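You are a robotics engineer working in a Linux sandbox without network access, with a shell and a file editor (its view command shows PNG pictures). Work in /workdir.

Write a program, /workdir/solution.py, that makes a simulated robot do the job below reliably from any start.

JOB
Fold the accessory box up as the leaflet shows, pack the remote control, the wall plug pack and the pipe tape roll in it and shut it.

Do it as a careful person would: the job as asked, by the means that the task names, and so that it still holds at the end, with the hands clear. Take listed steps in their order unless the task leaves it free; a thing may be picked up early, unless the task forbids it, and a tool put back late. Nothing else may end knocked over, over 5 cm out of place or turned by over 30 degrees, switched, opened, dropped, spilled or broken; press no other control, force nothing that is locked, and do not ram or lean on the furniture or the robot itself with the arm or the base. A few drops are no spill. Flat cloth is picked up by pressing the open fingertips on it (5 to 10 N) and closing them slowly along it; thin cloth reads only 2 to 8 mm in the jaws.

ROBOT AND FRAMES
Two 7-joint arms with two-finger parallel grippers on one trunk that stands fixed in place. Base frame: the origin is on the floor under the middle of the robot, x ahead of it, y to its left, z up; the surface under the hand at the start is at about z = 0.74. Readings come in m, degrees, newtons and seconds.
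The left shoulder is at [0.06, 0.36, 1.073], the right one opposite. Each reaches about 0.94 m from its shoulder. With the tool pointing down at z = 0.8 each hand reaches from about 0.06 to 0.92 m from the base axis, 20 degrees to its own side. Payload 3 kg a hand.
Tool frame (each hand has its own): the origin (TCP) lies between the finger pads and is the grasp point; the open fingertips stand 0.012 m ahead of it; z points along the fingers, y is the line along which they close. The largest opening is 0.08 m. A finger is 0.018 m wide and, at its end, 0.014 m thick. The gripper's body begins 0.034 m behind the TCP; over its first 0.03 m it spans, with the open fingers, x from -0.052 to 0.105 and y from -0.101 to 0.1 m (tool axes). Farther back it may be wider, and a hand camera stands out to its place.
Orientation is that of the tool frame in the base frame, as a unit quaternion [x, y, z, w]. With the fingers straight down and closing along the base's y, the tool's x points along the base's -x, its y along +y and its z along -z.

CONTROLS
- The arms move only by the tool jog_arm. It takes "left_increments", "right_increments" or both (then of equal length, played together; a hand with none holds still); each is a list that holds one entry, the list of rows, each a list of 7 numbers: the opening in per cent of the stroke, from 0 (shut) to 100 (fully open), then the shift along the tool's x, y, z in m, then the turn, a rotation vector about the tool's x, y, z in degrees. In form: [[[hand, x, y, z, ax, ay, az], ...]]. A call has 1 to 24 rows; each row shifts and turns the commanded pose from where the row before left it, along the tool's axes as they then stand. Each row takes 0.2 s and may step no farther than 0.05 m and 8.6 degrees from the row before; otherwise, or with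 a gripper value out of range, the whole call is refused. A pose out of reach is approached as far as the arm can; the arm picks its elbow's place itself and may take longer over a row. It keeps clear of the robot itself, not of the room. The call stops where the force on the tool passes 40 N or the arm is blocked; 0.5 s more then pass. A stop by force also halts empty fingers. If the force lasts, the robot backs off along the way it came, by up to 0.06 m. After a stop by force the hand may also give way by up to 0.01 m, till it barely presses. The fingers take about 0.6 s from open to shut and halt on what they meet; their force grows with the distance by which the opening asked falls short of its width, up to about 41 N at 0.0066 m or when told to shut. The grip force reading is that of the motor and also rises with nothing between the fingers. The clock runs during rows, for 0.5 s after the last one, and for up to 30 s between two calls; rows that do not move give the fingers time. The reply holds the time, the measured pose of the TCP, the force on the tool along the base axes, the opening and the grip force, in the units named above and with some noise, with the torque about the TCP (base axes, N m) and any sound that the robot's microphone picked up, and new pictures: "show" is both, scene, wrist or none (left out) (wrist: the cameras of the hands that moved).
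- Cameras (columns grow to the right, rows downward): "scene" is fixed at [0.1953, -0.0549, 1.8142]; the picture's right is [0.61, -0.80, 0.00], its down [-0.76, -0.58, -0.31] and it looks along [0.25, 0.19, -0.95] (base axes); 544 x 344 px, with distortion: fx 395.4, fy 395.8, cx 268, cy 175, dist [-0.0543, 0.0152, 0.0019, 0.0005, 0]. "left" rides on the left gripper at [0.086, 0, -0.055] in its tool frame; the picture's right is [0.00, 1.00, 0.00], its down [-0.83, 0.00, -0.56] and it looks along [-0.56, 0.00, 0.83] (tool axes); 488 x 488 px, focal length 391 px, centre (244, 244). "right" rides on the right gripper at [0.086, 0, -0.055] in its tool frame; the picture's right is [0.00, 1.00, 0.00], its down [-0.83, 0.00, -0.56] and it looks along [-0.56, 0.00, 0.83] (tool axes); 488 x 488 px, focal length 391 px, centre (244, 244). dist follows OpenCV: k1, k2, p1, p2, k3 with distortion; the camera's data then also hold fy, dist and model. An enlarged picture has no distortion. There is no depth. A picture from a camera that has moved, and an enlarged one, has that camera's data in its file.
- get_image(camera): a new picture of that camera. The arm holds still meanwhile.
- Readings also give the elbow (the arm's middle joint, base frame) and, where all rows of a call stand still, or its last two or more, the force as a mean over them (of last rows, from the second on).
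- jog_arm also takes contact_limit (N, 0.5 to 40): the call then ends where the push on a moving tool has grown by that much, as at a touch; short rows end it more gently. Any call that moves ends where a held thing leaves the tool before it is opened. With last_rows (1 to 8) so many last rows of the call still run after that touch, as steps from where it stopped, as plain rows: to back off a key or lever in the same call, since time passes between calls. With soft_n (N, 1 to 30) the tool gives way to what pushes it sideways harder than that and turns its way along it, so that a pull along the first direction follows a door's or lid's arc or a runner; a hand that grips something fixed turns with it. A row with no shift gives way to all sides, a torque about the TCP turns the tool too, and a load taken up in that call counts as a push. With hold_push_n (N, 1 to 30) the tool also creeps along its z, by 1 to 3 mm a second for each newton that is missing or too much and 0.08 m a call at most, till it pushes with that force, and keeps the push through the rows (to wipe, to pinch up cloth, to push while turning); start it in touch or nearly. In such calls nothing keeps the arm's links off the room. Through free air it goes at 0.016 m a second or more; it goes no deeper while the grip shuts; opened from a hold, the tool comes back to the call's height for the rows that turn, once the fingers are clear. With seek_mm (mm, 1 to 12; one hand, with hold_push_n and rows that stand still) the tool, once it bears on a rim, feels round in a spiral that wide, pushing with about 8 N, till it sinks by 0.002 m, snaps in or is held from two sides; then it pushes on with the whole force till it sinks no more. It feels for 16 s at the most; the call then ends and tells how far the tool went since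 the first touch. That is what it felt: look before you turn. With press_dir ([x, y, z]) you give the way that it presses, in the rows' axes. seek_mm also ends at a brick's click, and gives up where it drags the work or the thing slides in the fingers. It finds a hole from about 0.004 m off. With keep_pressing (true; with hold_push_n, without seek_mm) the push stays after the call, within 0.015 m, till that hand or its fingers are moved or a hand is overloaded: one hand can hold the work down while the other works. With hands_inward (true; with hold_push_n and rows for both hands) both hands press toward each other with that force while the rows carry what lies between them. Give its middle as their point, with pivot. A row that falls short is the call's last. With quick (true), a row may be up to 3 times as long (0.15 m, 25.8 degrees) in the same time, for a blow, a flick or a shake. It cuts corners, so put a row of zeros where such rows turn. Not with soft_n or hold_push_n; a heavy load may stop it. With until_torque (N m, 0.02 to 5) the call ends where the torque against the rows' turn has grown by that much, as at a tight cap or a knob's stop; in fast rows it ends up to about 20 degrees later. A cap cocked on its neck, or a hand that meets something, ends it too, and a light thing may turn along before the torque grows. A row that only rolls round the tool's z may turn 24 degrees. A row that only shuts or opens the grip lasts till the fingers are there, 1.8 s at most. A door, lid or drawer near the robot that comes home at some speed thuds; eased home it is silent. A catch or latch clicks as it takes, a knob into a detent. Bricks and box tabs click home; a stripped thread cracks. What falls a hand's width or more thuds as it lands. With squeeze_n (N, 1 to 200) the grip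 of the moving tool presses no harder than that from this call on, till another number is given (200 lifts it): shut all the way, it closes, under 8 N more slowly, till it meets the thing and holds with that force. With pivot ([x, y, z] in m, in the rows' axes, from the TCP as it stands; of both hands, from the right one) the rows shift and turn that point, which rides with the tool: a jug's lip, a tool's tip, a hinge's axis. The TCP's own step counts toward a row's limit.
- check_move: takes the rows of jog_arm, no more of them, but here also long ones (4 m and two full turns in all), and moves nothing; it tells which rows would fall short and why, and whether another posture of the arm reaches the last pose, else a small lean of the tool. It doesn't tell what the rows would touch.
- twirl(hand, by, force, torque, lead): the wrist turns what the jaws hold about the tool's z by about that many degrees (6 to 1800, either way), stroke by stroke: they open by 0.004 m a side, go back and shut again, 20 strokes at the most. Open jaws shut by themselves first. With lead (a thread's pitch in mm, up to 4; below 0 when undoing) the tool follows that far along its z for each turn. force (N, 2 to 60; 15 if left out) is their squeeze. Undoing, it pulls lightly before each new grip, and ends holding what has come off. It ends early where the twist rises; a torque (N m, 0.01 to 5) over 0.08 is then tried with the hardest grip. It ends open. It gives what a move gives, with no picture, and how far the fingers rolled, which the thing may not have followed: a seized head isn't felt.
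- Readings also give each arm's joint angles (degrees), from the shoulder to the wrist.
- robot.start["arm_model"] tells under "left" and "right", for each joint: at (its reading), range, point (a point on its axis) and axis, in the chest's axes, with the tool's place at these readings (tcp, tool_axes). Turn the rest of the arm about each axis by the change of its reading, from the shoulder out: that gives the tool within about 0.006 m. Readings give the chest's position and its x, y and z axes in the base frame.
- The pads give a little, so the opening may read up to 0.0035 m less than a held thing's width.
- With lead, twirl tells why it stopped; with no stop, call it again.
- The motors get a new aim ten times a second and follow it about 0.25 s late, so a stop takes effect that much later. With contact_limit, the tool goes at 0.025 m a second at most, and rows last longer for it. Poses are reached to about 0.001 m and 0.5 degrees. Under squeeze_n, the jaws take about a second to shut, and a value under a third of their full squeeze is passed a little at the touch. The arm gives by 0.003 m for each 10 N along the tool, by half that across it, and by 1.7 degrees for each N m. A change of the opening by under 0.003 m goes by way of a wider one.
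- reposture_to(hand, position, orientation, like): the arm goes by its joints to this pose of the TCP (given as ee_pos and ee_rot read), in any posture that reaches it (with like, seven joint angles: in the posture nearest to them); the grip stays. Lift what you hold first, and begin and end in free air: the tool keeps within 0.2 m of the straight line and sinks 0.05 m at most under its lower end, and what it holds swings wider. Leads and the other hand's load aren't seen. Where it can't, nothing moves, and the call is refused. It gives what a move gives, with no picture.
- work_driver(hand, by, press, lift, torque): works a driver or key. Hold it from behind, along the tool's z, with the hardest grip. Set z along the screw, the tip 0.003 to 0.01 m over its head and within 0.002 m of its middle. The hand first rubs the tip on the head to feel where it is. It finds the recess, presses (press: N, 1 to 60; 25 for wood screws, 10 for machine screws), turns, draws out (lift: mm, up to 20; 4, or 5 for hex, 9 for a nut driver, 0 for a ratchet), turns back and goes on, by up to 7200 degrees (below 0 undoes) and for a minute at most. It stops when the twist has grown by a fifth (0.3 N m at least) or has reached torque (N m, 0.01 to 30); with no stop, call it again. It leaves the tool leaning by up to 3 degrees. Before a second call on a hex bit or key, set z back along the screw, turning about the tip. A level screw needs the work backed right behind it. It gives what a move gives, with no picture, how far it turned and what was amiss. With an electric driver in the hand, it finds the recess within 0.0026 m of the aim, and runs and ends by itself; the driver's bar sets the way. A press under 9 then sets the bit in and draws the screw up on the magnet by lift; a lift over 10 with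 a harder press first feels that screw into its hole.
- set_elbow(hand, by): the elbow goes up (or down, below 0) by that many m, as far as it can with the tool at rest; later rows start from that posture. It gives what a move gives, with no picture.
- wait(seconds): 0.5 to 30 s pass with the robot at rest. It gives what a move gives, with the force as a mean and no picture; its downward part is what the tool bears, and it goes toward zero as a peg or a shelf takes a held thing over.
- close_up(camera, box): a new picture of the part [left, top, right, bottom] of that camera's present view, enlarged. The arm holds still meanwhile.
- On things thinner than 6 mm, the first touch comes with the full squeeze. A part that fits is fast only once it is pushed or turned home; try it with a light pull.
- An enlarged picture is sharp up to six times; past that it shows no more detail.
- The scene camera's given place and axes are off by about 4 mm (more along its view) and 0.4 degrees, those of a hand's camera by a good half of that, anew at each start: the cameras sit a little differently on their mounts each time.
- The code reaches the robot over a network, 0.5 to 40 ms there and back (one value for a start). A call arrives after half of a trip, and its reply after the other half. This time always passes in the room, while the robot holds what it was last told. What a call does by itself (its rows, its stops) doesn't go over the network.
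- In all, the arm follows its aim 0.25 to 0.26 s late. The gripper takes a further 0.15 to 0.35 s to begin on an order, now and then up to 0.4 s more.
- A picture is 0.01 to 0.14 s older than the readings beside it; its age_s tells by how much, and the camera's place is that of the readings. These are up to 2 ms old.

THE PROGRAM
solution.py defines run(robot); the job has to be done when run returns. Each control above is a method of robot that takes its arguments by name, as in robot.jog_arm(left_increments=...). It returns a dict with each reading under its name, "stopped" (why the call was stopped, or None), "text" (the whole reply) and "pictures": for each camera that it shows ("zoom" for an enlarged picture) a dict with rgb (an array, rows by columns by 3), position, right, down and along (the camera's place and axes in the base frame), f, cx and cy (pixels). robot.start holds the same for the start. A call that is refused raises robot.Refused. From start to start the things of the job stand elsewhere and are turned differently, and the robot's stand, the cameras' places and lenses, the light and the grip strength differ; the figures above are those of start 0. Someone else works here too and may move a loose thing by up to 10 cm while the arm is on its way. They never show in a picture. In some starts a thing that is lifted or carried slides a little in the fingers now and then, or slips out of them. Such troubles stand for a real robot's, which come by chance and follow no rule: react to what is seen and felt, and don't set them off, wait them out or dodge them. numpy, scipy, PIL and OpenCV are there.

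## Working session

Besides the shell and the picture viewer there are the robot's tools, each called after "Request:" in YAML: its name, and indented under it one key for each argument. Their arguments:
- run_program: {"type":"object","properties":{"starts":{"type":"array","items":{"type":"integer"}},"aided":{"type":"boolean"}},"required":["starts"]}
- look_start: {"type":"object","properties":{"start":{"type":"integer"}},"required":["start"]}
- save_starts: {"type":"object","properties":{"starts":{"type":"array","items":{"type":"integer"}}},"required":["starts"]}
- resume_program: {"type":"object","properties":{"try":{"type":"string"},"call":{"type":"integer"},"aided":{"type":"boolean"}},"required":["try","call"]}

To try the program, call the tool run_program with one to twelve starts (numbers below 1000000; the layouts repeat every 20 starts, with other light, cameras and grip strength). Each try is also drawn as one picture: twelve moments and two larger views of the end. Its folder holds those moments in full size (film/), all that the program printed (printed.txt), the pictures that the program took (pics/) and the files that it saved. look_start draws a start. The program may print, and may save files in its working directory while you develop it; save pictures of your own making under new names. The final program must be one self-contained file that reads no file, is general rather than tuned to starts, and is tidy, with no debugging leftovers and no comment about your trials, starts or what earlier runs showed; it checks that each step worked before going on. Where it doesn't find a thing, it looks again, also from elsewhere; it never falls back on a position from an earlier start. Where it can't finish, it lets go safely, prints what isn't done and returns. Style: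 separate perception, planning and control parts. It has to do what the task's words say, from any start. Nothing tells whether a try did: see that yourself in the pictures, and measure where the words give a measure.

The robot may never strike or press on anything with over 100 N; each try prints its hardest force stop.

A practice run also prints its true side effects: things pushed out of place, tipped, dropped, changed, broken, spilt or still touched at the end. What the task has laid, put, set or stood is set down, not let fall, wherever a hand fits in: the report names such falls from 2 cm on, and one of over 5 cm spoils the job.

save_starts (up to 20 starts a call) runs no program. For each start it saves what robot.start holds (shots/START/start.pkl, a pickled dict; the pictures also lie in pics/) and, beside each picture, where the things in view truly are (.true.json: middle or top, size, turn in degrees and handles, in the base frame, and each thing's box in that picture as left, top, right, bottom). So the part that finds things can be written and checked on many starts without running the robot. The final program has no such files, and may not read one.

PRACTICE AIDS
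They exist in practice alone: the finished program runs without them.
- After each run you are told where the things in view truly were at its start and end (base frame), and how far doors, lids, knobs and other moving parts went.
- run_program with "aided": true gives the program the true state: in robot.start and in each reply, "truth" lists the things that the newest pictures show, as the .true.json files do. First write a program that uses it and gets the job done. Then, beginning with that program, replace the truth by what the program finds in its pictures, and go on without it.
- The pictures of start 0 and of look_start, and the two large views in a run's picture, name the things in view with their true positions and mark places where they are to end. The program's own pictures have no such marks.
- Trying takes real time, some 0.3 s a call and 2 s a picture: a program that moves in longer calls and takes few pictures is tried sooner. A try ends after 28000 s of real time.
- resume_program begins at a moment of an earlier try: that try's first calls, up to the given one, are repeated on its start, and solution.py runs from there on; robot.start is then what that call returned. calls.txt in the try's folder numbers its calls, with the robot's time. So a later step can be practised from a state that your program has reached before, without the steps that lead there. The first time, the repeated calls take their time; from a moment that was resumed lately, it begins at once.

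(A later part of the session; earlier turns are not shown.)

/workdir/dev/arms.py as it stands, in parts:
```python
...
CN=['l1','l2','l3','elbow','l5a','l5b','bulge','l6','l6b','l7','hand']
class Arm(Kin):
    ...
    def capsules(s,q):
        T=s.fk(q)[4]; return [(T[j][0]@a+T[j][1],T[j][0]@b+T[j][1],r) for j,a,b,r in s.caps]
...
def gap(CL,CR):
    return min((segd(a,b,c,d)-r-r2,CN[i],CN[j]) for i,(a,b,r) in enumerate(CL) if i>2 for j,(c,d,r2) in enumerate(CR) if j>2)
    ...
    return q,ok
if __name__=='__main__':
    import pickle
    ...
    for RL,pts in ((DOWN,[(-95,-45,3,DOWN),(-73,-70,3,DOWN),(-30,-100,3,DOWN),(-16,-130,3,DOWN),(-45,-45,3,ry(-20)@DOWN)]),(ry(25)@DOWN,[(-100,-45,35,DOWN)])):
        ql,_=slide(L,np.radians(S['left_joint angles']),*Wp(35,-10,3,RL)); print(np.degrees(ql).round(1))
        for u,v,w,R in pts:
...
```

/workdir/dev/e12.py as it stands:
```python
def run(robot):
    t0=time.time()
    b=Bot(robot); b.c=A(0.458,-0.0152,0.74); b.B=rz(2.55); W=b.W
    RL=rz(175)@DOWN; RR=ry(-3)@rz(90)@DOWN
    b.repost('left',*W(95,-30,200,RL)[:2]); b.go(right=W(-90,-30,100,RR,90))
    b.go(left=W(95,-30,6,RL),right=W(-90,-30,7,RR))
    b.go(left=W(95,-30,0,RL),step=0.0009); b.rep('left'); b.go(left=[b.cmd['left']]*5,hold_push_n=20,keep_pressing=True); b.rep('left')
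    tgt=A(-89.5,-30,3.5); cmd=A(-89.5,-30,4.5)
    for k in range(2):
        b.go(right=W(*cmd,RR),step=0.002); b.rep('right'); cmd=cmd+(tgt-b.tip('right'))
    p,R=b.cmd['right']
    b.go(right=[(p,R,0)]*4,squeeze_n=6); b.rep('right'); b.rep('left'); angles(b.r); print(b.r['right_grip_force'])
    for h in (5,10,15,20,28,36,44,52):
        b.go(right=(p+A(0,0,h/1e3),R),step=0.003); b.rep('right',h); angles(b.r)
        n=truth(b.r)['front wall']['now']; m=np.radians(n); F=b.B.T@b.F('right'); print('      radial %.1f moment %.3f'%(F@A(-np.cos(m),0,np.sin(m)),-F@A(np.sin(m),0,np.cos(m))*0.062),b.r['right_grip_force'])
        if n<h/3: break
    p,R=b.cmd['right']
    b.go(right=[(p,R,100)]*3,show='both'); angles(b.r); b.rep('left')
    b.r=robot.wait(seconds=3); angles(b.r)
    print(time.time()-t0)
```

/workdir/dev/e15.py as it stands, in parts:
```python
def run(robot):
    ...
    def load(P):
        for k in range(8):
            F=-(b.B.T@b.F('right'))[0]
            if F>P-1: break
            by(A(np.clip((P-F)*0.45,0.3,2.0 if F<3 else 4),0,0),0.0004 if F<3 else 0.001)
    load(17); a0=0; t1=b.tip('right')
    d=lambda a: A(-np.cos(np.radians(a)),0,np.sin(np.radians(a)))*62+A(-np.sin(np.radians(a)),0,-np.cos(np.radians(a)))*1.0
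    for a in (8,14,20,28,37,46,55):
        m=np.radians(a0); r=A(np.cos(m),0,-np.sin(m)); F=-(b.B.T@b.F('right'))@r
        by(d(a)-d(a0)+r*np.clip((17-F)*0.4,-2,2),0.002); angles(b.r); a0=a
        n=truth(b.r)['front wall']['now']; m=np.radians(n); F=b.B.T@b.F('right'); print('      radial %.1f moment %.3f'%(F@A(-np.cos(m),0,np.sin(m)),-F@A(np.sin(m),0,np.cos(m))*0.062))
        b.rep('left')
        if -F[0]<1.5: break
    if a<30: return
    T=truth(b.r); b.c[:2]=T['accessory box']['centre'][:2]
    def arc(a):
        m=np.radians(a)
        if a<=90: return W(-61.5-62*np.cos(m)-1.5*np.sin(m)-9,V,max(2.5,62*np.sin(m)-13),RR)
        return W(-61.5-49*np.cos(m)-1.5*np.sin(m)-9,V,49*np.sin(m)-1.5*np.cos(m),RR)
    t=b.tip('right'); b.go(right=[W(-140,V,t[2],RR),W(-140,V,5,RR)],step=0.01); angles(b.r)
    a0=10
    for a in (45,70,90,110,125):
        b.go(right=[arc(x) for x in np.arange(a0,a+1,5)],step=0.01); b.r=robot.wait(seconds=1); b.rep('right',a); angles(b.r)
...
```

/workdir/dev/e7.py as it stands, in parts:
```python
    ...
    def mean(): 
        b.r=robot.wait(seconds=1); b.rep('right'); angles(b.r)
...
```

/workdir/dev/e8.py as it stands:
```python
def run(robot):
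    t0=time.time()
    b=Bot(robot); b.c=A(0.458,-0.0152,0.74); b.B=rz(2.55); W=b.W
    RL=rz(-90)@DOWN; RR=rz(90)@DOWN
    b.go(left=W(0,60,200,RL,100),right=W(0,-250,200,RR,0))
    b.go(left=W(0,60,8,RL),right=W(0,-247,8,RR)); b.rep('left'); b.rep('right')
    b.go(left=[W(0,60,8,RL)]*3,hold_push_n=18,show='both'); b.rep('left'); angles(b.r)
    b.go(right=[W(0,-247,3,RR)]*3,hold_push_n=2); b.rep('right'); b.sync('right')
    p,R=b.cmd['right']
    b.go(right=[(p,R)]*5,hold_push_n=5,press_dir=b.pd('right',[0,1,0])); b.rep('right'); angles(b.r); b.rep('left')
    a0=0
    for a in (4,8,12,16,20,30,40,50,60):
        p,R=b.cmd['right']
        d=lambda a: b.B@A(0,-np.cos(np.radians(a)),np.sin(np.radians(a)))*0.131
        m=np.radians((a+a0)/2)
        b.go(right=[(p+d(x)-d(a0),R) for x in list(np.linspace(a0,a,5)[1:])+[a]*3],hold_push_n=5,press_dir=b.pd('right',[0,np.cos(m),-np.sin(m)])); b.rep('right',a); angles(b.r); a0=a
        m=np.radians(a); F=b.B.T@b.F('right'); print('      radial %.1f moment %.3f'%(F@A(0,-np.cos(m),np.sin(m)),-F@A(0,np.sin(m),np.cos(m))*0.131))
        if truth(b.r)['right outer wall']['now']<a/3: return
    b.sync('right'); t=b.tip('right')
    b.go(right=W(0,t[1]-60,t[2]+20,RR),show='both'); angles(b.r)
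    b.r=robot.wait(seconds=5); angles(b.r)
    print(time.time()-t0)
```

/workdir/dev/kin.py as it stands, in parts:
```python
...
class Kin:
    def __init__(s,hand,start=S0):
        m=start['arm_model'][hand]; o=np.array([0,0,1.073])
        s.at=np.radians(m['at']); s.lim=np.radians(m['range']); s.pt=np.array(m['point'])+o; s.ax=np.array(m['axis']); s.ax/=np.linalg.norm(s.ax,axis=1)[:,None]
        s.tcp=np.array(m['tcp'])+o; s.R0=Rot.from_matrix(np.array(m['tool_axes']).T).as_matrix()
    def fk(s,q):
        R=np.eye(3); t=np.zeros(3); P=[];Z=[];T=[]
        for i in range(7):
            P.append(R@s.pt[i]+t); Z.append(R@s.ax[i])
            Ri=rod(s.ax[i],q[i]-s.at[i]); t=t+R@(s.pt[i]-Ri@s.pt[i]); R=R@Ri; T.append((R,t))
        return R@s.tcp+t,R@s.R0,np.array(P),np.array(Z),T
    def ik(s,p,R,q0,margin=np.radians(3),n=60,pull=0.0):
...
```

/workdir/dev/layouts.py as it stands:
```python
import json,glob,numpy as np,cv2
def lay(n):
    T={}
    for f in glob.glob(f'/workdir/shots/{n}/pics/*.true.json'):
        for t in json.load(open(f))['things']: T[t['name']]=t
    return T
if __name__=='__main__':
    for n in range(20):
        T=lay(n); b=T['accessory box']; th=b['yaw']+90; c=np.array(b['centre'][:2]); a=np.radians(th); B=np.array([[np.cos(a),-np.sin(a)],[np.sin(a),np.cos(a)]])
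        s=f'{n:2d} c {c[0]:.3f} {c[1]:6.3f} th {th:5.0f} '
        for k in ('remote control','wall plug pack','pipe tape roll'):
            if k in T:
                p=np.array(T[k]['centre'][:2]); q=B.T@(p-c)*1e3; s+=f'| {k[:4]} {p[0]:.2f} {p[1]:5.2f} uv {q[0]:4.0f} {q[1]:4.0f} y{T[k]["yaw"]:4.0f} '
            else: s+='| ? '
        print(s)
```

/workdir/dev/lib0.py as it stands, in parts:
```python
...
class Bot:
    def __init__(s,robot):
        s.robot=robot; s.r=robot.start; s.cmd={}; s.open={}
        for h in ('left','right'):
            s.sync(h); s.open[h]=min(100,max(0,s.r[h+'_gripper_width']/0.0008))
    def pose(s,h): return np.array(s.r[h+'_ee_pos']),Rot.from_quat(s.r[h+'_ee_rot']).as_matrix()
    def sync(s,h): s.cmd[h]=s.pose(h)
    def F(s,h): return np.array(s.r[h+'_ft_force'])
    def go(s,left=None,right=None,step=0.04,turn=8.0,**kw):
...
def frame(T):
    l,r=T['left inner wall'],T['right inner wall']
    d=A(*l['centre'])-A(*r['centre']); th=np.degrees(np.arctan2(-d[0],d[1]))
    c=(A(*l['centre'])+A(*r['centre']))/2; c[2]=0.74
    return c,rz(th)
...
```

View /workdir/pics/m.png

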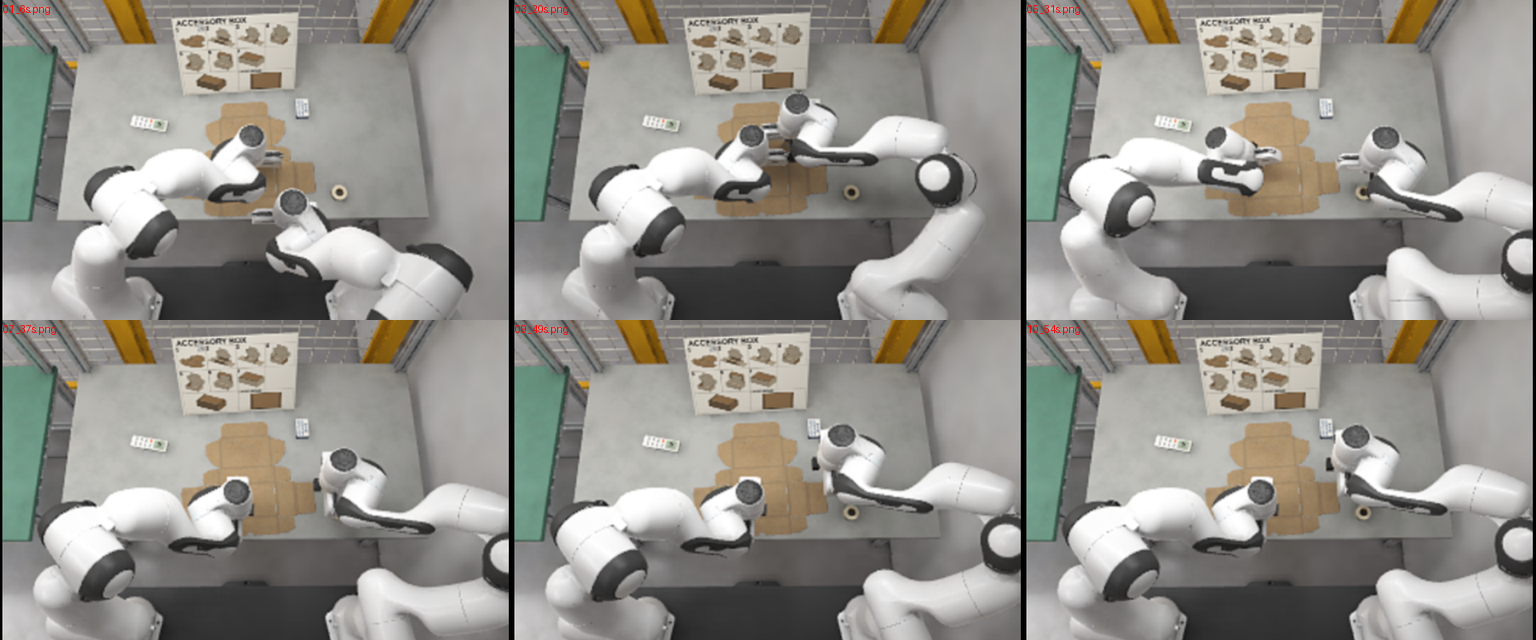

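```bash
cd /workdir/dev
cat > fake.py <<'EOF'
"""Offline stand-in for the robot: two compliant floating hands, creased card, kinematic arms for clearance checks."""
import numpy as np, mujoco, pickle, cv2, copy
from scipy.spatial.transform import Rotation as Rot
from scipy.spatial import ConvexHull
from arms import Arm,gap,CN
from layouts import lay
H=('left','right'); TZ=0.74
def rect(u0,u1,v0,v1): return [(u0,v0),(u1,v0),(u1,v1),(u0,v1)]
PAN={}  # name: parent, hinge point, axis, polygon, crease length
PAN['base']=(None,(0,0),None,rect(-61.5,61.5,-103.3,103.3),0)
PAN['front wall']=('base',(-61.5,0),(0,1,0),rect(-123.5,-61.5,-100.5,100.5),200)
PAN['back wall']=('base',(61.5,0),(0,-1,0),rect(61.5,124,-100.5,100.5),200)
PAN['lid']=('back wall',(124,0),(0,-1,0),rect(124,244.5,-92.5,92.5),185)
PAN['tuck flap']=('lid',(244.3,0),(0,-1,0),[(244.5,-87),(283,-87),(296,-80),(301,-66),(301,66),(296,80),(283,87),(244.5,87)],174)
for n,s in (('left',1),('right',-1)):
    m=lambda P,k=1:[(k*u,s*v) for u,v in P]
    ear=[(64.5,100.5),(122,100.5),(120,132),(106,157),(67,157),(64.5,154)]
    PAN[n+' front ear']=('front wall',(-90,s*100.3),(s,0,0),m(ear,-1),57)
    PAN[n+' back ear']=('back wall',(90,s*100.3),(s,0,0),m(ear),57)
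    PAN[n+' outer wall']=('base',(0,s*103.3),(s,0,0),m(rect(-62.5,62.5,103.3,166.5)),123)
    PAN[n+' wall top']=(n+' outer wall',(0,s*166.5),(s,0,0),m(rect(-58.5,58.5,166.5,172.5)),117)
    PAN[n+' inner wall']=(n+' wall top',(0,s*172.5),(s,0,0),m(rect(-57.5,57.5,172.5,233.5)),117)
    PAN[n+' lid wing']=('lid',(180,s*92.5),(s,0,0),m([(128,92.5),(140,118),(158,135),(178,146),(219,146),(238,92.5)]),110)
ITEMS={'remote control':(.044,.135,.018,.09),'wall plug pack':(.07,.045,.022,.05),'pipe tape roll':(.05,.05,.025,.03)}
def f(a): return ' '.join('%.5f'%x for x in a)
def build(c,th,items,edge,mu):
    meshes=[]
    def body(n,o):
        par,hp,ax,poly,L=PAN[n]; P=(np.array(poly)-hp)/1e3; pos=(np.array(hp)-o)/1e3
        if len(P)==4: g=f'<geom name="{n}" class="card" type="box" pos="{f(P.mean(0))} 0" size="{f(np.ptp(P,axis=0)/2)} .0014"/>'
        else:
            meshes.append(f'<mesh name="{n}" vertex="{" ".join(f([x,y,z]) for x,y in P for z in (-.0014,.0014))}"/>'); g=f'<geom name="{n}" class="card" type="mesh" mesh="{n}"/>'
        kids=''.join(body(k,np.array(hp)) for k,v in PAN.items() if v[0]==n)
        if par is None: return f'<body name="base" pos="{c[0]} {c[1]} {TZ+.0014}" euler="0 0 {th}"><freejoint name="base"/>{g}{kids}</body>'
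        return f'<body name="{n}" pos="{f(pos)} 0"><joint name="{n}" axis="{f(ax)}" stiffness="{1.15*L/200}" damping="{.01*L/200}" armature="2e-5"/>{g}{kids}</body>'
    B=body('base',np.zeros(2)); hands='';act='';eq=''
    for h in H:
        fg=''
        for k,s in (('a',1),('b',-1)):
            fg+=f'<body name="{h}{k}" gravcomp="1"><joint name="{h}{k}" type="slide" axis="0 {s} 0" range="0 .04" damping="60" armature=".3"/><geom name="{h} tip {k}" class="hand" pos="0 {s*.007} .003" size=".009 .007 .009"/><geom name="{h} finger {k}" class="hand" pos="0 {s*.0135} -.02" size=".009 .0125 .014"/></body>'
            act+=f'<position name="{h}{k}" joint="{h}{k}" kp="12000" forcerange="-41 41"/>'
        eq+=f'<joint joint1="{h}a" joint2="{h}b" solref=".003 1"/>'
        hands+=f'''<body name="{h}" gravcomp="1"><inertial pos="0 0 0" mass="1.5" diaginertia=".02 .02 .02"/>'''+''.join(f'<joint name="{h}{i}" type="slide" axis="{f(np.eye(3)[i])}" stiffness="2200" damping="110"/>' for i in range(3))+f'''<joint name="{h}r" type="ball" stiffness="34" damping="1.6"/>
        <geom name="{h} body" class="hand" pos="0 0 -.067" size=".021 .101 .033"/><geom name="{h} block" class="hand" pos="-.035 0 -.063" size=".017 .016 .02"/>
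        <geom name="{h} camera" class="hand" pos=".086 0 -.058" size=".016 .014 .016"/><geom name="{h} stalk" class="hand" pos=".05 0 -.07" size=".03 .006 .006"/>
        <geom name="{h} wrist" class="hand" type="cylinder" pos="0 0 -.17" size=".046 .07"/>{fg}</body>'''
    it=''
    for n,(p,yaw) in items.items():
        a,b,z,m=ITEMS[n]; g=f'type="cylinder" size="{a/2} {z/2}"' if 'roll' in n else f'type="box" size="{a/2} {b/2} {z/2}"'
        it+=f'<body name="{n}" pos="{p[0]} {p[1]} {TZ+z/2}" euler="0 0 {yaw}"><freejoint name="{n}"/><geom name="{n}" {g} mass="{m}" condim="4"/></body>'
    return f'''<mujoco><option timestep="0.001" integrator="implicitfast" cone="elliptic" impratio="10" noslip_iterations="0"/>
    <default><geom friction="{mu} .002 .0001" solref=".003 1" solimp=".97 .995 .0005"/><default class="card"><geom density="160"/></default><default class="hand"><geom type="box" mass=".02" condim="4"/></default></default>
    <asset>{''.join(meshes)}</asset><worldbody><geom name="table" type="box" pos="{edge+.35} 0 {TZ-.02}" size=".35 .65 .02"/><geom name="plate" type="box" pos="0 0 {TZ-.02}" size=".165 .5 .02"/>
    <geom name="leaflet" type="box" pos="{edge+.49+.15*.34} 0 {TZ+.15*.94}" euler="0 20 0" size=".002 .215 .15"/>{B}{hands}{it}</worldbody><equality>{eq}</equality><actuator>{act}</actuator></mujoco>'''
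class Refused(Exception): pass
class Fake:
    Refused=Refused
    def __init__(s,n=1,mu=0.45,back=31.,pose=None,edge=None,items=True,folds=None):
        T=lay(n); b=T['accessory box']; c=b['centre']; th=b['yaw']+90; a=np.radians(th)
        s.edge=edge or c[0]-max(123.5*np.cos(a)+100*abs(np.sin(a)),106*np.cos(a)+157*abs(np.sin(a)),56*np.cos(a)+234*abs(np.sin(a)))/1e3-.015
        if pose: c,th=pose[:2],pose[2]
        s.items={k:(T[k]['centre'],T[k]['yaw']) for k in ITEMS} if items else {}
        s.m=m=mujoco.MjModel.from_xml_string(build(c,th,s.items,s.edge,mu)); s.d=d=mujoco.MjData(m); s.back=np.radians(back)
        S=pickle.load(open(f'/workdir/shots/{n}/start.pkl','rb')); s.S=S; s.arm={h:Arm(h) for h in H}; s.q={h:np.radians(S[h+'_joint angles']) for h in H}
        s.names=[k for k in PAN if k!='base']; s.qa=np.array([m.joint(k).qposadr[0] for k in s.names]); s.ji=np.array([m.joint(k).id for k in s.names])
        s.L=np.array([PAN[k][4]/200 for k in s.names]); s.worked=np.zeros(len(s.L)); s.lock=np.zeros(len(s.L),bool)
        for k,v in (folds or {}).items():
            i=s.names.index(k); d.qpos[s.qa[i]]=m.qpos_spring[s.qa[i]]=np.radians(v); s.worked[i]=1
        s.cmd={};s.ha={};s.want={};s.aim={}
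        for h in H:
            s.ha[h]=m.joint(h+'0').qposadr[0]; s.cmd[h]=(np.array(S[h+'_ee_pos']),Rot.from_quat(S[h+'_ee_rot'])); s.put(h); s.want[h]=s.aim[h]=.04
            for k in 'ab': d.joint(h+k).qpos=.04; d.actuator(h+k).ctrl=.04
        s.frames=[];s.calls=0;s.tag='';s.worst={};s.touch={};s.hardest=0; mujoco.mj_forward(m,d); s.start=s.reply(); s.start['arm_model']=S['arm_model']; s.start['pictures']=S['pictures']
    def put(s,h,q=None):
        p,R=s.cmd[h]; a=s.ha[h]; s.d.qpos[a:a+7]=s.m.qpos_spring[a:a+7]=np.r_[p,np.roll(R.as_quat(),1)]
    def pose(s,h): a=s.ha[h]; return s.d.qpos[a:a+3].copy(),Rot.from_quat(np.roll(s.d.qpos[a+3:a+7],-1))
    def force(s,h):
        mujoco.mj_rnePostConstraint(s.m,s.d); return sum(s.d.body(h+k).cfrc_ext[3:] for k in ('','a','b')).copy()
    def tick(s,poses):
        m,d=s.m,s.d
        for h,(p,qw) in poses.items(): m.qpos_spring[s.ha[h]:s.ha[h]+7]=np.r_[p,qw]
        for h in H:
            s.aim[h]+=np.clip(s.want[h]-s.aim[h],-.0007,.0007)
            for k in 'ab': d.actuator(h+k).ctrl=s.aim[h]
        mujoco.mj_step(m,d,10)
        q=d.qpos[s.qa]; q0=m.qpos_spring[s.qa]; s.worked=np.maximum(s.worked,np.clip((np.abs(q)-.26)/.55,0,1)); y=.26+(s.back-.26)*s.worked
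        m.qpos_spring[s.qa]=np.where(s.lock,np.pi/2,np.clip(q0,q-y,q+y)); m.jnt_stiffness[s.ji]=np.where(s.lock,3,(.30-.06*s.worked)*s.L/y)
    def watch(s):
        m,d=s.m,s.d
        for n in H:
            i=[s.names.index(n+k) for k in (' outer wall',' wall top',' inner wall')]; a=np.degrees(d.qpos[s.qa[i]])
            if a[0]>84 and a.sum()>267.5 and not s.lock[i[0]]: s.lock[i]=True; s.sound='click'
        for c in d.contact[:d.ncon]:
            a,b=sorted((m.geom(c.geom1).name,m.geom(c.geom2).name))
            hand=lambda n:n.split()[-1] in('body','block','camera','stalk','wrist')
            fing=lambda n:n.split()[-1] in 'ab'
            if hand(a) or hand(b) or (fing(a) and fing(b) and a[0]!=b[0]) or 'leaflet' in (a,b) and 'table' not in (a,b): s.touch.setdefault((s.tag,a,b),round(d.time,1))
    def arms(s):
        w=s.worst.setdefault(s.tag,{'gap':(9,),'lim':(99,),'low':(9,),'side':0,'miss':0}); C={}
        for h in H:
            p,R=s.cmd[h]; k=s.arm[h]; s.q[h],ok=k.ik(p,R.as_matrix(),s.q[h],margin=0.01); q=s.q[h]; C[h]=k.capsules(q); w['miss']+=not ok
            mg=np.degrees(np.minimum(q-k.lim[:,0],k.lim[:,1]-q)); w['lim']=min(w['lim'],(round(float(mg.min())),h[0]+str(mg.argmin()+1)))
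            w['low']=min(w['low'],min((round(float(min(a[2],b[2])-r-TZ),3),h[0]+CN[i]) for i,(a,b,r) in enumerate(C[h]) if 2<i<10)); w['side']=max(w['side'],round(float(max(max(abs(a[1]),abs(b[1]))+r for a,b,r in C[h])),2))
        g=gap(C['left'],C['right']); w['gap']=min(w['gap'],(round(float(g[0]),3),g[1],g[2]))
    def rest(s,t):
        for i in range(int(t*100)): s.tick({})
        s.watch()
    def jog_arm(s,left_increments=None,right_increments=None,show=None,contact_limit=None,squeeze_n=None,quick=False,**kw):
        rows={h:r[0] for h,r in (('left',left_increments),('right',right_increments)) if r is not None}; n={len(r) for r in rows.values()}; assert len(n)==1; n=n.pop(); assert 1<=n<=24
        for h,R in rows.items():
            for r in R: assert 0<=r[0]<=100 and np.linalg.norm(r[1:4])<=.05001 and (np.linalg.norm(r[4:])<=8.601 or abs(r[6])<=24 and np.hypot(r[4],r[5])<1e-3),r
            if squeeze_n:
                for k in 'ab': s.m.actuator(h+k).forcerange=[-min(41,squeeze_n),41]
        stopped=None; F0={h:s.force(h) for h in rows}; s.sound=None
        for i in range(n):
            T=20
            if contact_limit: T=max(T,int(max(np.linalg.norm(rows[h][i][1:4]) for h in rows)/.025*100))
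            path={}
            for h in rows:
                r=rows[h][i]; p,R=s.cmd[h]; t=np.arange(1,T+1)[:,None]/T; s.want[h]=r[0]*.0004 if r[0]>0 else -.004
                path[h]=(p+t*R.apply(r[1:4]),R*Rot.from_rotvec(t*np.radians(r[4:])))
            Q={h:np.roll(path[h][1].as_quat(),1,axis=1) for h in rows}
            for j in range(T):
                s.tick({h:(path[h][0][j],Q[h][j]) for h in rows})
                if j%4==3:
                    for h in H:
                        F=s.force(h); s.hardest=max(s.hardest,np.linalg.norm(F))
                        if np.linalg.norm(F)>40: stopped=f'force on the {h} tool passed its limit'
                        if contact_limit and h in rows and np.linalg.norm(F-F0[h])>contact_limit: stopped='touch'
                    if stopped: break
            for h in rows: s.cmd[h]=(path[h][0][j],path[h][1][j])
            s.watch(); s.arms()
            if stopped:
                for h in H: s.cmd[h]=s.pose(h); s.m.qpos_spring[s.ha[h]:s.ha[h]+7]=s.d.qpos[s.ha[h]:s.ha[h]+7]
                break
            if i%3==2: s.snap()
        s.rest(.5); return s.reply(stopped,show)
    def reposture_to(s,hand,position,orientation,like=None):
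        k=s.arm[hand]; R=Rot.from_quat(orientation); q,ok=k.ik(np.array(position),R.as_matrix(),np.radians(like) if like is not None else s.q[hand],n=200)
        if not ok: raise Refused('no posture')
        q0=s.q[hand].copy(); N=max(5,int(np.abs(q-q0).max()/.12))
        for i in range(1,N+1):
            s.q[hand]=q0+(q-q0)*i/N; p1,R1=k.fk(s.q[hand])[:2]; R1=Rot.from_matrix(R1); p0,R0=s.cmd[hand]; rv=(R0.inv()*R1).as_rotvec()
            for j in range(1,16): s.tick({hand:(p0+(p1-p0)*j/15,np.roll((R0*Rot.from_rotvec(rv*j/15)).as_quat(),1))})
            s.cmd[hand]=(p1,R1); s.watch(); s.arms()
        s.cmd[hand]=(np.array(position),R); s.rest(.5); return s.reply()
    def wait(s,seconds): s.rest(seconds); return s.reply()
    def snap(s): s.frames.append((s.d.time,s.tag,s.d.qpos.copy(),dict(s.q)))
    def truth(s):
        b=s.d.body('base'); R=b.xmat.reshape(3,3); T=[{'name':'accessory box','centre':list(b.xpos.round(4)),'yaw':round(np.degrees(np.arctan2(R[1,0],R[0,0]))-90,1),'tilt':round(np.degrees(np.arccos(min(1,R[2,2]))))}]
        for k,a in zip(s.names,s.qa): T.append({'name':'accessory box '+k,'now':round(float(np.degrees(s.d.qpos[a])),1),'pivot':list(s.d.body(k).xpos),'axis':list(s.d.joint(k).xaxis)})
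        for k in s.items:
            b=s.d.body(k); R=b.xmat.reshape(3,3); T.append({'name':k,'centre':list(b.xpos.round(4)),'yaw':round(np.degrees(np.arctan2(R[1,0],R[0,0])),1)})
        return T
    def reply(s,stopped=None,show=None):
        s.calls+=1; s.snap(); r={'stopped':stopped,'text':str(getattr(s,'sound','')),'time':round(s.d.time,1),'truth':s.truth(),'pictures':{}}
        if getattr(s,'sound',None): r['sound']=s.sound
        for h in H:
            p,R=s.pose(h); r[h+'_ee_pos']=list(p); r[h+'_ee_rot']=list(R.as_quat()); r[h+'_ft_force']=list(s.force(h).round(1)); r[h+'_moment']=[0,0,0]
            r[h+'_gripper_width']=round(float(s.d.joint(h+'a').qpos[0]+s.d.joint(h+'b').qpos[0]),4); r[h+'_grip_force']=abs(float(s.d.actuator(h+'a').force[0])); r[h+'_joint angles']=list(np.degrees(s.q[h]).round(1))
        return r
    def report(s):
        for t,w in s.worst.items(): print('%-22s'%t,w)
        for k,t in s.touch.items(): print('TOUCH',t,k)
        print('calls',s.calls,'time',round(s.d.time),'hardest',round(s.hardest))
    def hulls(s):
        if not hasattr(s,'_h'):
            m=s.m; s._h={}
            for g in range(m.ngeom):
                z=m.geom_size[g]
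                if m.geom_type[g]==6: V=np.array([[x,y,w] for x in(-1,1) for y in(-1,1) for w in(-1,1)])*z
                elif m.geom_type[g]==5: V=np.array([[z[0]*np.cos(a),z[0]*np.sin(a),w*z[1]] for a in np.arange(10)*np.pi/5 for w in(-1,1)])
                else: i=m.geom_dataid[g]; V=m.mesh_vert[m.mesh_vertadr[i]:m.mesh_vertadr[i]+m.mesh_vertnum[i]].astype(float)
                s._h[g]=(V,ConvexHull(V))
        return s._h
    def draw(s,fr,eye,size=(400,300),foc=520,arms=True):
        d=mujoco.MjData(s.m); d.qpos[:]=fr[2]; mujoco.mj_kinematics(s.m,d); at=d.body('base').xpos*[1,1,0]+[0.02,0,TZ+.07]; e=at+eye
        z=(at-e)/np.linalg.norm(at-e); x=np.cross(z,[0,0,1]); x/=np.linalg.norm(x); C=np.array([x,np.cross(z,x),z]); W,Hh=size
        img=np.full((Hh,W,3),235,np.uint8); zb=np.full((Hh,W),9.,np.float32); X,Y=np.meshgrid((np.arange(W)-W/2)/foc,(np.arange(Hh)-Hh/2)/foc)
        for g,(V,hull) in s.hulls().items():
            n=s.m.geom(g).name; R=C@d.geom_xmat[g].reshape(3,3); t=C@(d.geom_xpos[g]-e); P=V@R.T+t
            if n in('table','plate'): continue
            uv=(P[:,:2]/P[:,2:]*foc+[W/2,Hh/2]); col=np.array((110,160,200) if n in PAN else (255,255,255) if n=='leaflet' else (80,200,80) if n in ITEMS else (220,120,90) if n[0]=='l' else (90,90,230))
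            for tri,eq in zip(hull.simplices,hull.equations):
                nn=R@eq[:3]; dd=nn@P[tri[0]]
                if dd>=0: continue
                q=uv[tri]; x0,y0=np.maximum(q.min(0).astype(int)-1,0); x1,y1=np.minimum(q.max(0).astype(int)+2,[W,Hh])
                if x1<=x0 or y1<=y0: continue
                mk=np.zeros((y1-y0,x1-x0),np.uint8); cv2.fillConvexPoly(mk,np.round((q-[x0,y0])*16).astype(np.int32),1,shift=4); sl=np.s_[y0:y1,x0:x1]
                zz=np.clip(dd/(nn[0]*X[sl]+nn[1]*Y[sl]+nn[2]),P[tri,2].min(),P[tri,2].max()); ok=(mk>0)&(zz<zb[sl]); zb[sl][ok]=zz[ok]; img[sl][ok]=col*(.62+.38*(C.T@nn)@[-.35,.35,.87])
        cv2.putText(img,'%.1f %s'%fr[:2],(3,12),0,.4,(0,0,0)); return img
    def film(s,t0=0,t1=1e9,n=12,eye=(-.45,-.5,.35),out='/workdir/pics/m.png',cols=4,**kw):
        F=[x for x in s.frames if t0<=x[0]<=t1]; ts=np.array([x[0] for x in F]); I=[s.draw(F[np.abs(ts-t).argmin()],np.array(eye),**kw) for t in np.linspace(ts[0],ts[-1],n)]
        I+=[I[0]*0]*(-len(I)%cols); cv2.imwrite(out,np.vstack([np.hstack(I[i:i+cols]) for i in range(0,len(I),cols)]))
if __name__=='__main__':
    import sys,time
    g={}; exec(open('/workdir/dev/lib0.py').read()+open('/workdir/dev/e15.py').read(),g); r=Fake(1); t=time.time(); g['run'](r); r.report(); print(time.time()-t); r.film()
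EOF
python3 fake.py 2>&1 | tail -32 | cut -c1-200
```

```text
 r t 4.5 tip [-136.  -45.    2.] err [0. 0. 0.] F [0. 0. 0.] w -0.0
 r t 6.2 tip [-131.1  -45.     1.6] err [-0.1 -0.   0. ] F [-0.2  0.   0. ] w -0.0
 r t 6.9 tip [-131.   -45.     1.2] err [-0.1 -0.   0. ] F [-0.3  0.   0.1] w -0.0
 l t 10.3 tip [33.3 -9.6  6.5] err [ 4.2 -1.1 10. ] F [ 9.3 -2.3 22.1] w 0.08
 l t 11.0 tip [33.1 -9.6  6.5] err [ 3.1 -0.1 11.3] F [ 6.9 -0.3 24.9] w 0.08
 r t 12.5 tip [-131.2  -45.     1.3] err [-2.2 -0.   0.1] F [-4.9 -0.1  0.2] w -0.0
 r t 13.8 tip [-131.   -45.1    1.3] err [-6.1 -0.1  0.1] F [-13.3  -0.1   0.2] w -0.0
 r t 14.7 tip [-130.7  -45.3    1.3] err [-7.4 -0.3  0.1] F [-16.2  -0.7   0.3] w -0.0
 r t 16.2 tip [-129.7  -45.4    9.6] err [-7.2 -0.4 -0.2] F [-15.8  -0.9  -0.5] w -0.0
   box ([np.float64(0.4597), np.float64(-0.0149), np.float64(0.7414)], np.float64(-86.8), 0) {'front wall': 7.6}
      radial 15.6 moment 0.160
 l t 16.2 tip [32.8 -9.5  6.5] err [ 2.9 -0.1 11.3] F [ 6.4 -0.2 25. ] w 0.08
 r t 17.5 tip [-128.2  -45.5   15.9] err [-7.4 -0.5 -0.3] F [-16.4  -1.   -0.6] w -0.0
   box ([np.float64(0.46), np.float64(-0.0149), np.float64(0.7414)], np.float64(-86.7), 0) {'front wall': 13.0}
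      radial 15.8 moment 0.264
 l t 17.5 tip [32.9 -9.5  6.5] err [ 3.  -0.  11.3] F [ 6.5 -0.1 24.9] w 0.08
 r t 18.8 tip [-125.9  -45.4   22.6] err [-7.4 -0.5  0.4] F [-16.3  -1.1   0.8] w -0.0
   box ([np.float64(0.4603), np.float64(-0.0149), np.float64(0.7414)], np.float64(-86.6), 0) {'front wall': 18.9}
      radial 15.6 moment 0.280
 l t 18.8 tip [33.  -9.5  6.5] err [ 3.  -0.  11.3] F [ 6.7 -0.1 24.9] w 0.08
 r t 20.3 tip [-114.5  -45.    30. ] err [-0. -0.  0.] F [0. 0. 0.] w -0.0
   box ([np.float64(0.4603), np.float64(-0.0149), np.float64(0.7414)], np.float64(-86.6), 0) {'front wall': 5.7}
      radial 0.0 moment 0.000
 l t 20.3 tip [32.8 -9.4  6.5] err [ 2.8 -0.  11.3] F [ 6.2  0.  24.9] w 0.08
                       {'gap': (0.023, 'l5b', 'l7'), 'lim': (17, 'r4'), 'low': (0.069, 'll7'), 'side': 0.48, 'miss': 0}
calls 16 time 20 hardest 26
24.17181372642517
```

```bash
cd /workdir/dev; cat > /tmp/p.py <<'EOF'
import sys,time; sys.path.insert(0,'/workdir/dev')
from fake import *
for opt in ('base','dt2','dt2pyr','dt2noitems','sparse','cg'):
    r=Fake(1,items=opt!='dt2noitems')
    if opt!='base': r.m.opt.timestep=.002
    if opt=='dt2pyr': r.m.opt.cone=0
    if opt=='sparse': r.m.opt.jacobian=0; r.d=mujoco.MjData(r.m); r.put('left'); r.put('right')
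    if opt=='cg': r.m.opt.tolerance=1e-5
    t=time.time(); r.rest(1); print(opt,time.time()-t,r.d.ncon,r.d.nefc,r.d.solver_niter[:4])
t=time.time(); [r.arms() for i in range(10)]; print((time.time()-t)/10)
t=time.time(); [r.watch() for i in range(10)]; print((time.time()-t)/10)
EOF
python3 /tmp/p.py; nproc; uptime
```

```text
base 0.3662738800048828 81 258 [1 1 1 1]
dt2 0.3686943054199219 81 258 [1 1 1 1]
dt2pyr 0.45865964889526367 39 184 [5 1 1 1]
dt2noitems 0.33823227882385254 68 206 [1 1 1 0]
sparse 0.41677165031433105 81 258 [1 1 1 1]
cg 0.3807086944580078 81 258 [1 1 1 1]
0.004447221755981445
0.0010674476623535156
2
 17:27:14 up  1:34,  0 users,  load average: 0.41, 0.11, 0.04
```

```bash
cd /workdir/dev; sed -i 's/timestep="0.001"/timestep="0.002"/; s/noslip_iterations="0"/noslip_iterations="2"/; s/solref=".003 1"/solref=".005 1"/g; s/mujoco.mj_step(m,d,10)/mujoco.mj_step(m,d,5)/' fake.py
mkdir -p src; cat > src/10_geometry.py <<'EOF'
"""Folds a roll-end mailer box from its blank, packs three accessories in it and shuts it.

Plans are written in the box frame, in millimetres and degrees: the origin lies on the table under the
middle of the box's base, u runs toward the lid, v to the left and w up.
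"""
from collections import namedtuple

import cv2
import numpy as np
from scipy.optimize import least_squares
from scipy.spatial.transform import Rotation

# ======================================================================================================
# Geometry
# ======================================================================================================

LEFT, RIGHT = 1, -1
HAND = {LEFT: 'left', RIGHT: 'right'}
TIP_AHEAD = 0.012

HALF_DEPTH = 61.5
HALF_WIDTH = 103.3
WALL = 62.0
MID_CARD = 1.5
SPRING_BACK = 31.0

Pose = namedtuple('Pose', 'position axes opening')


class Failed(Exception):
    """A step could not be done."""


def vec(*values):
    return np.array(values, float)


def turn(axis, degrees):
    return Rotation.from_euler(axis, degrees, degrees=True).as_matrix()


def sin(degrees):
    return np.sin(np.radians(degrees))


def cos(degrees):
    return np.cos(np.radians(degrees))


def wrap(degrees, period=360.0):
    return (degrees + period / 2) % period - period / 2


def steps(first, last, step):
    """Evenly spaced values after first, up to and including last."""
    count = max(1, int(np.ceil(abs(last - first) / step)))
    return np.linspace(first, last, count + 1)[1:]


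def attitude(side, spin=0.0, out=0.0, away=0.0, swing=0.0):
    """Tool axes of a hand that points down with its camera toward the robot, then is turned.

    spin rolls the camera toward the hand's own side, out leans the wrist to that side, away leans it away
    from the robot, and swing turns the leaning hand about the vertical in the same sense as spin.
    """
    return (turn('z', -side * swing) @ turn('y', away) @ turn('x', -side * out) @ turn('z', -side * spin)
            @ np.diag([-1.0, 1.0, -1.0]))


class Frame:
    """A level frame on the table."""

    def __init__(self, origin, yaw):
        self.origin = np.array(origin, float)
        self.yaw = float(yaw)
        self.axes = turn('z', yaw)

    def to_world(self, points):
        return self.origin + np.asarray(points, float) @ self.axes.T / 1000

    def to_local(self, points):
        return (np.asarray(points, float) - self.origin) @ self.axes * 1000

    def shifted(self, u=0.0, v=0.0, w=0.0, yaw=0.0):
        return Frame(self.to_world((u, v, w)), self.yaw + yaw)

    def pose(self, tip, axes, opening=None):
        """The tool pose that has the middle between the fingertips at tip; opening is in mm."""
        axes = self.axes @ axes
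        return Pose(self.to_world(tip) - TIP_AHEAD * axes[:, 2], axes, opening)


EOF
cat > src/40_control.py <<'EOF'
# ======================================================================================================
# Control
# ======================================================================================================

ROW_TIME = 0.2
ROWS_PER_CALL = 24
FULL_OPENING = 80.0
YIELD = 0.45            # mm that a hand gives for each newton
FAST, STEADY, SLOW, CREEP = 220.0, 80.0, 25.0, 4.5


class Stopped(Failed):
    """A move ended before its last pose."""


class Arms:
    """Moves both hands through absolute poses and keeps the newest readings."""

    def __init__(self, robot):
        self.robot = robot
        self.reply = robot.start
        self.aim = {}
        self.clicked = False
        for side in HAND:
            self.aim[side] = self.measured(side)

    def measured(self, side):
        name = HAND[side]
        return Pose(np.array(self.reply[name + '_ee_pos']),
                    Rotation.from_quat(self.reply[name + '_ee_rot']).as_matrix(), self.width(side))

    def width(self, side):
        return 1000 * self.reply[HAND[side] + '_gripper_width']

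    def force(self, side, frame):
        """The force on the tool along the frame's axes."""
        return np.array(self.reply[HAND[side] + '_ft_force']) @ frame.axes

    def tip(self, side, frame):
        pose = self.measured(side)
        return frame.to_local(pose.position + TIP_AHEAD * pose.axes[:, 2])

    def aimed_tip(self, side, frame):
        pose = self.aim[side]
        return frame.to_local(pose.position + TIP_AHEAD * pose.axes[:, 2])

    def move(self, paths, speed=FAST, turn_rate=42.0, **options):
        """Plays the paths (a pose or a list of poses for each side) together; speed is in mm/s."""
        paths = {side: [path] if isinstance(path, Pose) else list(path) for side, path in paths.items()}
        track = self._interpolate(paths, speed * ROW_TIME / 1000, turn_rate * ROW_TIME)
        for first in range(0, len(track), ROWS_PER_CALL):
            rows = {side: [] for side in paths}
            for poses in track[first:first + ROWS_PER_CALL]:
                for side, pose in poses.items():
                    rows[side].append(self._row(self.aim[side], pose))
                    self.aim[side] = pose
            self._take(self.robot.jog_arm(**{HAND[side] + '_increments': [rows[side]] for side in rows}, **options))
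            self._check(paths)

    def shift(self, side, frame, by, speed=SLOW, **options):
        aim = self.aim[side]
        self.move({side: aim._replace(position=aim.position + frame.axes @ np.asarray(by, float) / 1000)},
                  speed, **options)

    def jaws(self, side, opening, rows=3, **options):
        self.move({side: [self.aim[side]._replace(opening=opening)] * rows}, **options)

    def settle(self, side, frame, tip, speed=SLOW):
        """Takes out what a free hand's fingertips are off the given place."""
        self.shift(side, frame, np.asarray(tip, float) - self.tip(side, frame), speed)

    def reposture(self, side, pose, like):
        self._take(self.robot.reposture_to(hand=HAND[side], position=pose.position.tolist(), like=list(like),
                                           orientation=Rotation.from_matrix(pose.axes).as_quat().tolist()))
        self.aim[side] = pose._replace(opening=self.aim[side].opening)
        self._check([side])

    def rest(self, seconds=0.5):
        self._take(self.robot.wait(seconds=seconds))

    def _take(self, reply):
        self.reply = reply
        self.clicked = self.clicked or 'click' in reply['text']

    def _check(self, sides):
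        """Raises Stopped where the call was stopped or a hand is farther off than its load explains."""
        if self.reply['stopped']:
            for side in HAND:
                self.aim[side] = self.measured(side)._replace(opening=self.aim[side].opening)
            raise Stopped(self.reply['stopped'])
        for side in sides:
            now, aim = self.measured(side), self.aim[side]
            load = np.linalg.norm(self.reply[HAND[side] + '_ft_force'])
            off = 1000 * np.linalg.norm(now.position - aim.position)
            askew = np.degrees(Rotation.from_matrix(now.axes.T @ aim.axes).magnitude())
            if off > 4.0 + 0.7 * load or askew > 4.0:
                self.aim[side] = now._replace(opening=aim.opening)
                raise Stopped(f'the {HAND[side]} hand fell short by {off:.0f} mm and {askew:.0f} degrees')

    def _interpolate(self, paths, stride, swing):
        last = {side: self.aim[side] for side in paths}
        track = []
        for index in range(max(map(len, paths.values()))):
            goals = {side: path[min(index, len(path) - 1)] for side, path in paths.items()}
            turns = {side: Rotation.from_matrix(last[side].axes.T @ goal.axes).as_rotvec()
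                     for side, goal in goals.items()}
            length = max(max(np.linalg.norm(goal.position - last[side].position) / stride,
                             np.degrees(np.linalg.norm(turns[side])) / swing) for side, goal in goals.items())
            count = max(1, int(np.ceil(length - 1e-6)))
            for share in np.arange(1, count + 1) / count:
                track.append({side: Pose(last[side].position + share * (goal.position - last[side].position),
                                         last[side].axes @ Rotation.from_rotvec(share * turns[side]).as_matrix(),
                                         last[side].opening if goal.opening is None else goal.opening)
                              for side, goal in goals.items()})
            last = track[-1]
        return track

    @staticmethod
    def _row(before, after):
        shift = before.axes.T @ (after.position - before.position)
        swing = Rotation.from_matrix(before.axes.T @ after.axes).as_rotvec(degrees=True)
        return [float(np.clip(100 * after.opening / FULL_OPENING, 0, 100)), *shift.tolist(), *swing.tolist()]


EOF
cat > /tmp/b.py <<'EOF'
import sys; sys.path.insert(0,'/workdir/dev')
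from arms import *
from layouts import lay
exec(open('/workdir/dev/src/10_geometry.py').read())
A={1:Arm('left'),-1:Arm('right')}
def post(s,pose,j7=40,seed=None):
    q0=np.radians(seed or [20,20,10,135,-10,25,j7]); q,ok=A[s].ik(pose.position,pose.axes,q0,n=200); return q,ok
def ev(pl,pr,jl=40,jr=40,sl=None,sr=None):
    ql,a=post(1,pl,jl,sl); qr,b=post(-1,pr,jr,sr); g=gap(A[1].capsules(ql),A[-1].capsules(qr))
    lim=min(np.degrees(np.minimum(q-A[1].lim[:,0],A[1].lim[:,1]-q)).min() for q in(ql,qr))
    return round(float(g[0]),3) if a and b else -9,g[1:],int(lim),np.degrees(ql).round().astype(int).tolist(),np.degrees(qr).round().astype(int).tolist()
def box(n):
    b=lay(n)['accessory box']; return Frame([*b['centre'][:2],.74],b['yaw']+90)
if __name__=='__main__':
  for name,V,pin,att,j in (('open away25',45,(35,-10),dict(away=25),40),('closed out35',30,(40,-30),dict(spin=90,out=35),-50),('closed out45 sw20',30,(40,-30),dict(spin=90,out=35,swing=25),-50),('camin out50',30,(40,-30),dict(spin=-90,out=50),100),('camin out50 sw20',30,(40,-30),dict(spin=-90,out=50,swing=25),100)):
    res=[]
    for n in range(20):
        F=box(n); best=[]
        for s in (1,-1):  # s = lifter
            P=F.pose((pin[0],-s*pin[1],5),attitude(-s,**att)); gs=[]
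            for tip,a in (((-133,s*V,1),{}),((-100,s*V,42),{}),((-72,s*V,49),dict(out=15))):
                Lf=F.pose(tip,attitude(s,**a)); r=ev(*((Lf,P,40,j) if s==1 else (P,Lf,j,40))); gs.append(r[0] if r[2]>4 else -1)
            best.append(min(gs))
        res.append(int(max(best)*1000))
    print(name,res)
EOF
python3 /tmp/b.py
```

```text
open away25 [24, 19, 29, 17, 12, 18, 23, 32, 25, 26, 26, 25, 19, 20, 18, 27, 21, 31, 19, 9]
closed out35 [-11, -15, -13, -17, -20, -16, -8, -9, -8, -18, -8, -8, -1000, -11, -16, -8, -19, -4, -14, -6]
closed out45 sw20 [23, 22, 27, 22, 24, 22, 23, 30, 24, 26, 26, 25, 25, 22, 22, 27, 26, 30, 22, 33]
camin out50 [18, 19, 18, 18, 18, 19, 19, 19, 19, 18, 18, 18, -1000, 18, 19, 18, 18, 18, 18, 19]
camin out50 sw20 [54, 54, 54, 54, 54, 54, 54, 54, 54, 54, 54, 54, 54, 54, 54, 54, 54, 54, 54, 54]
```

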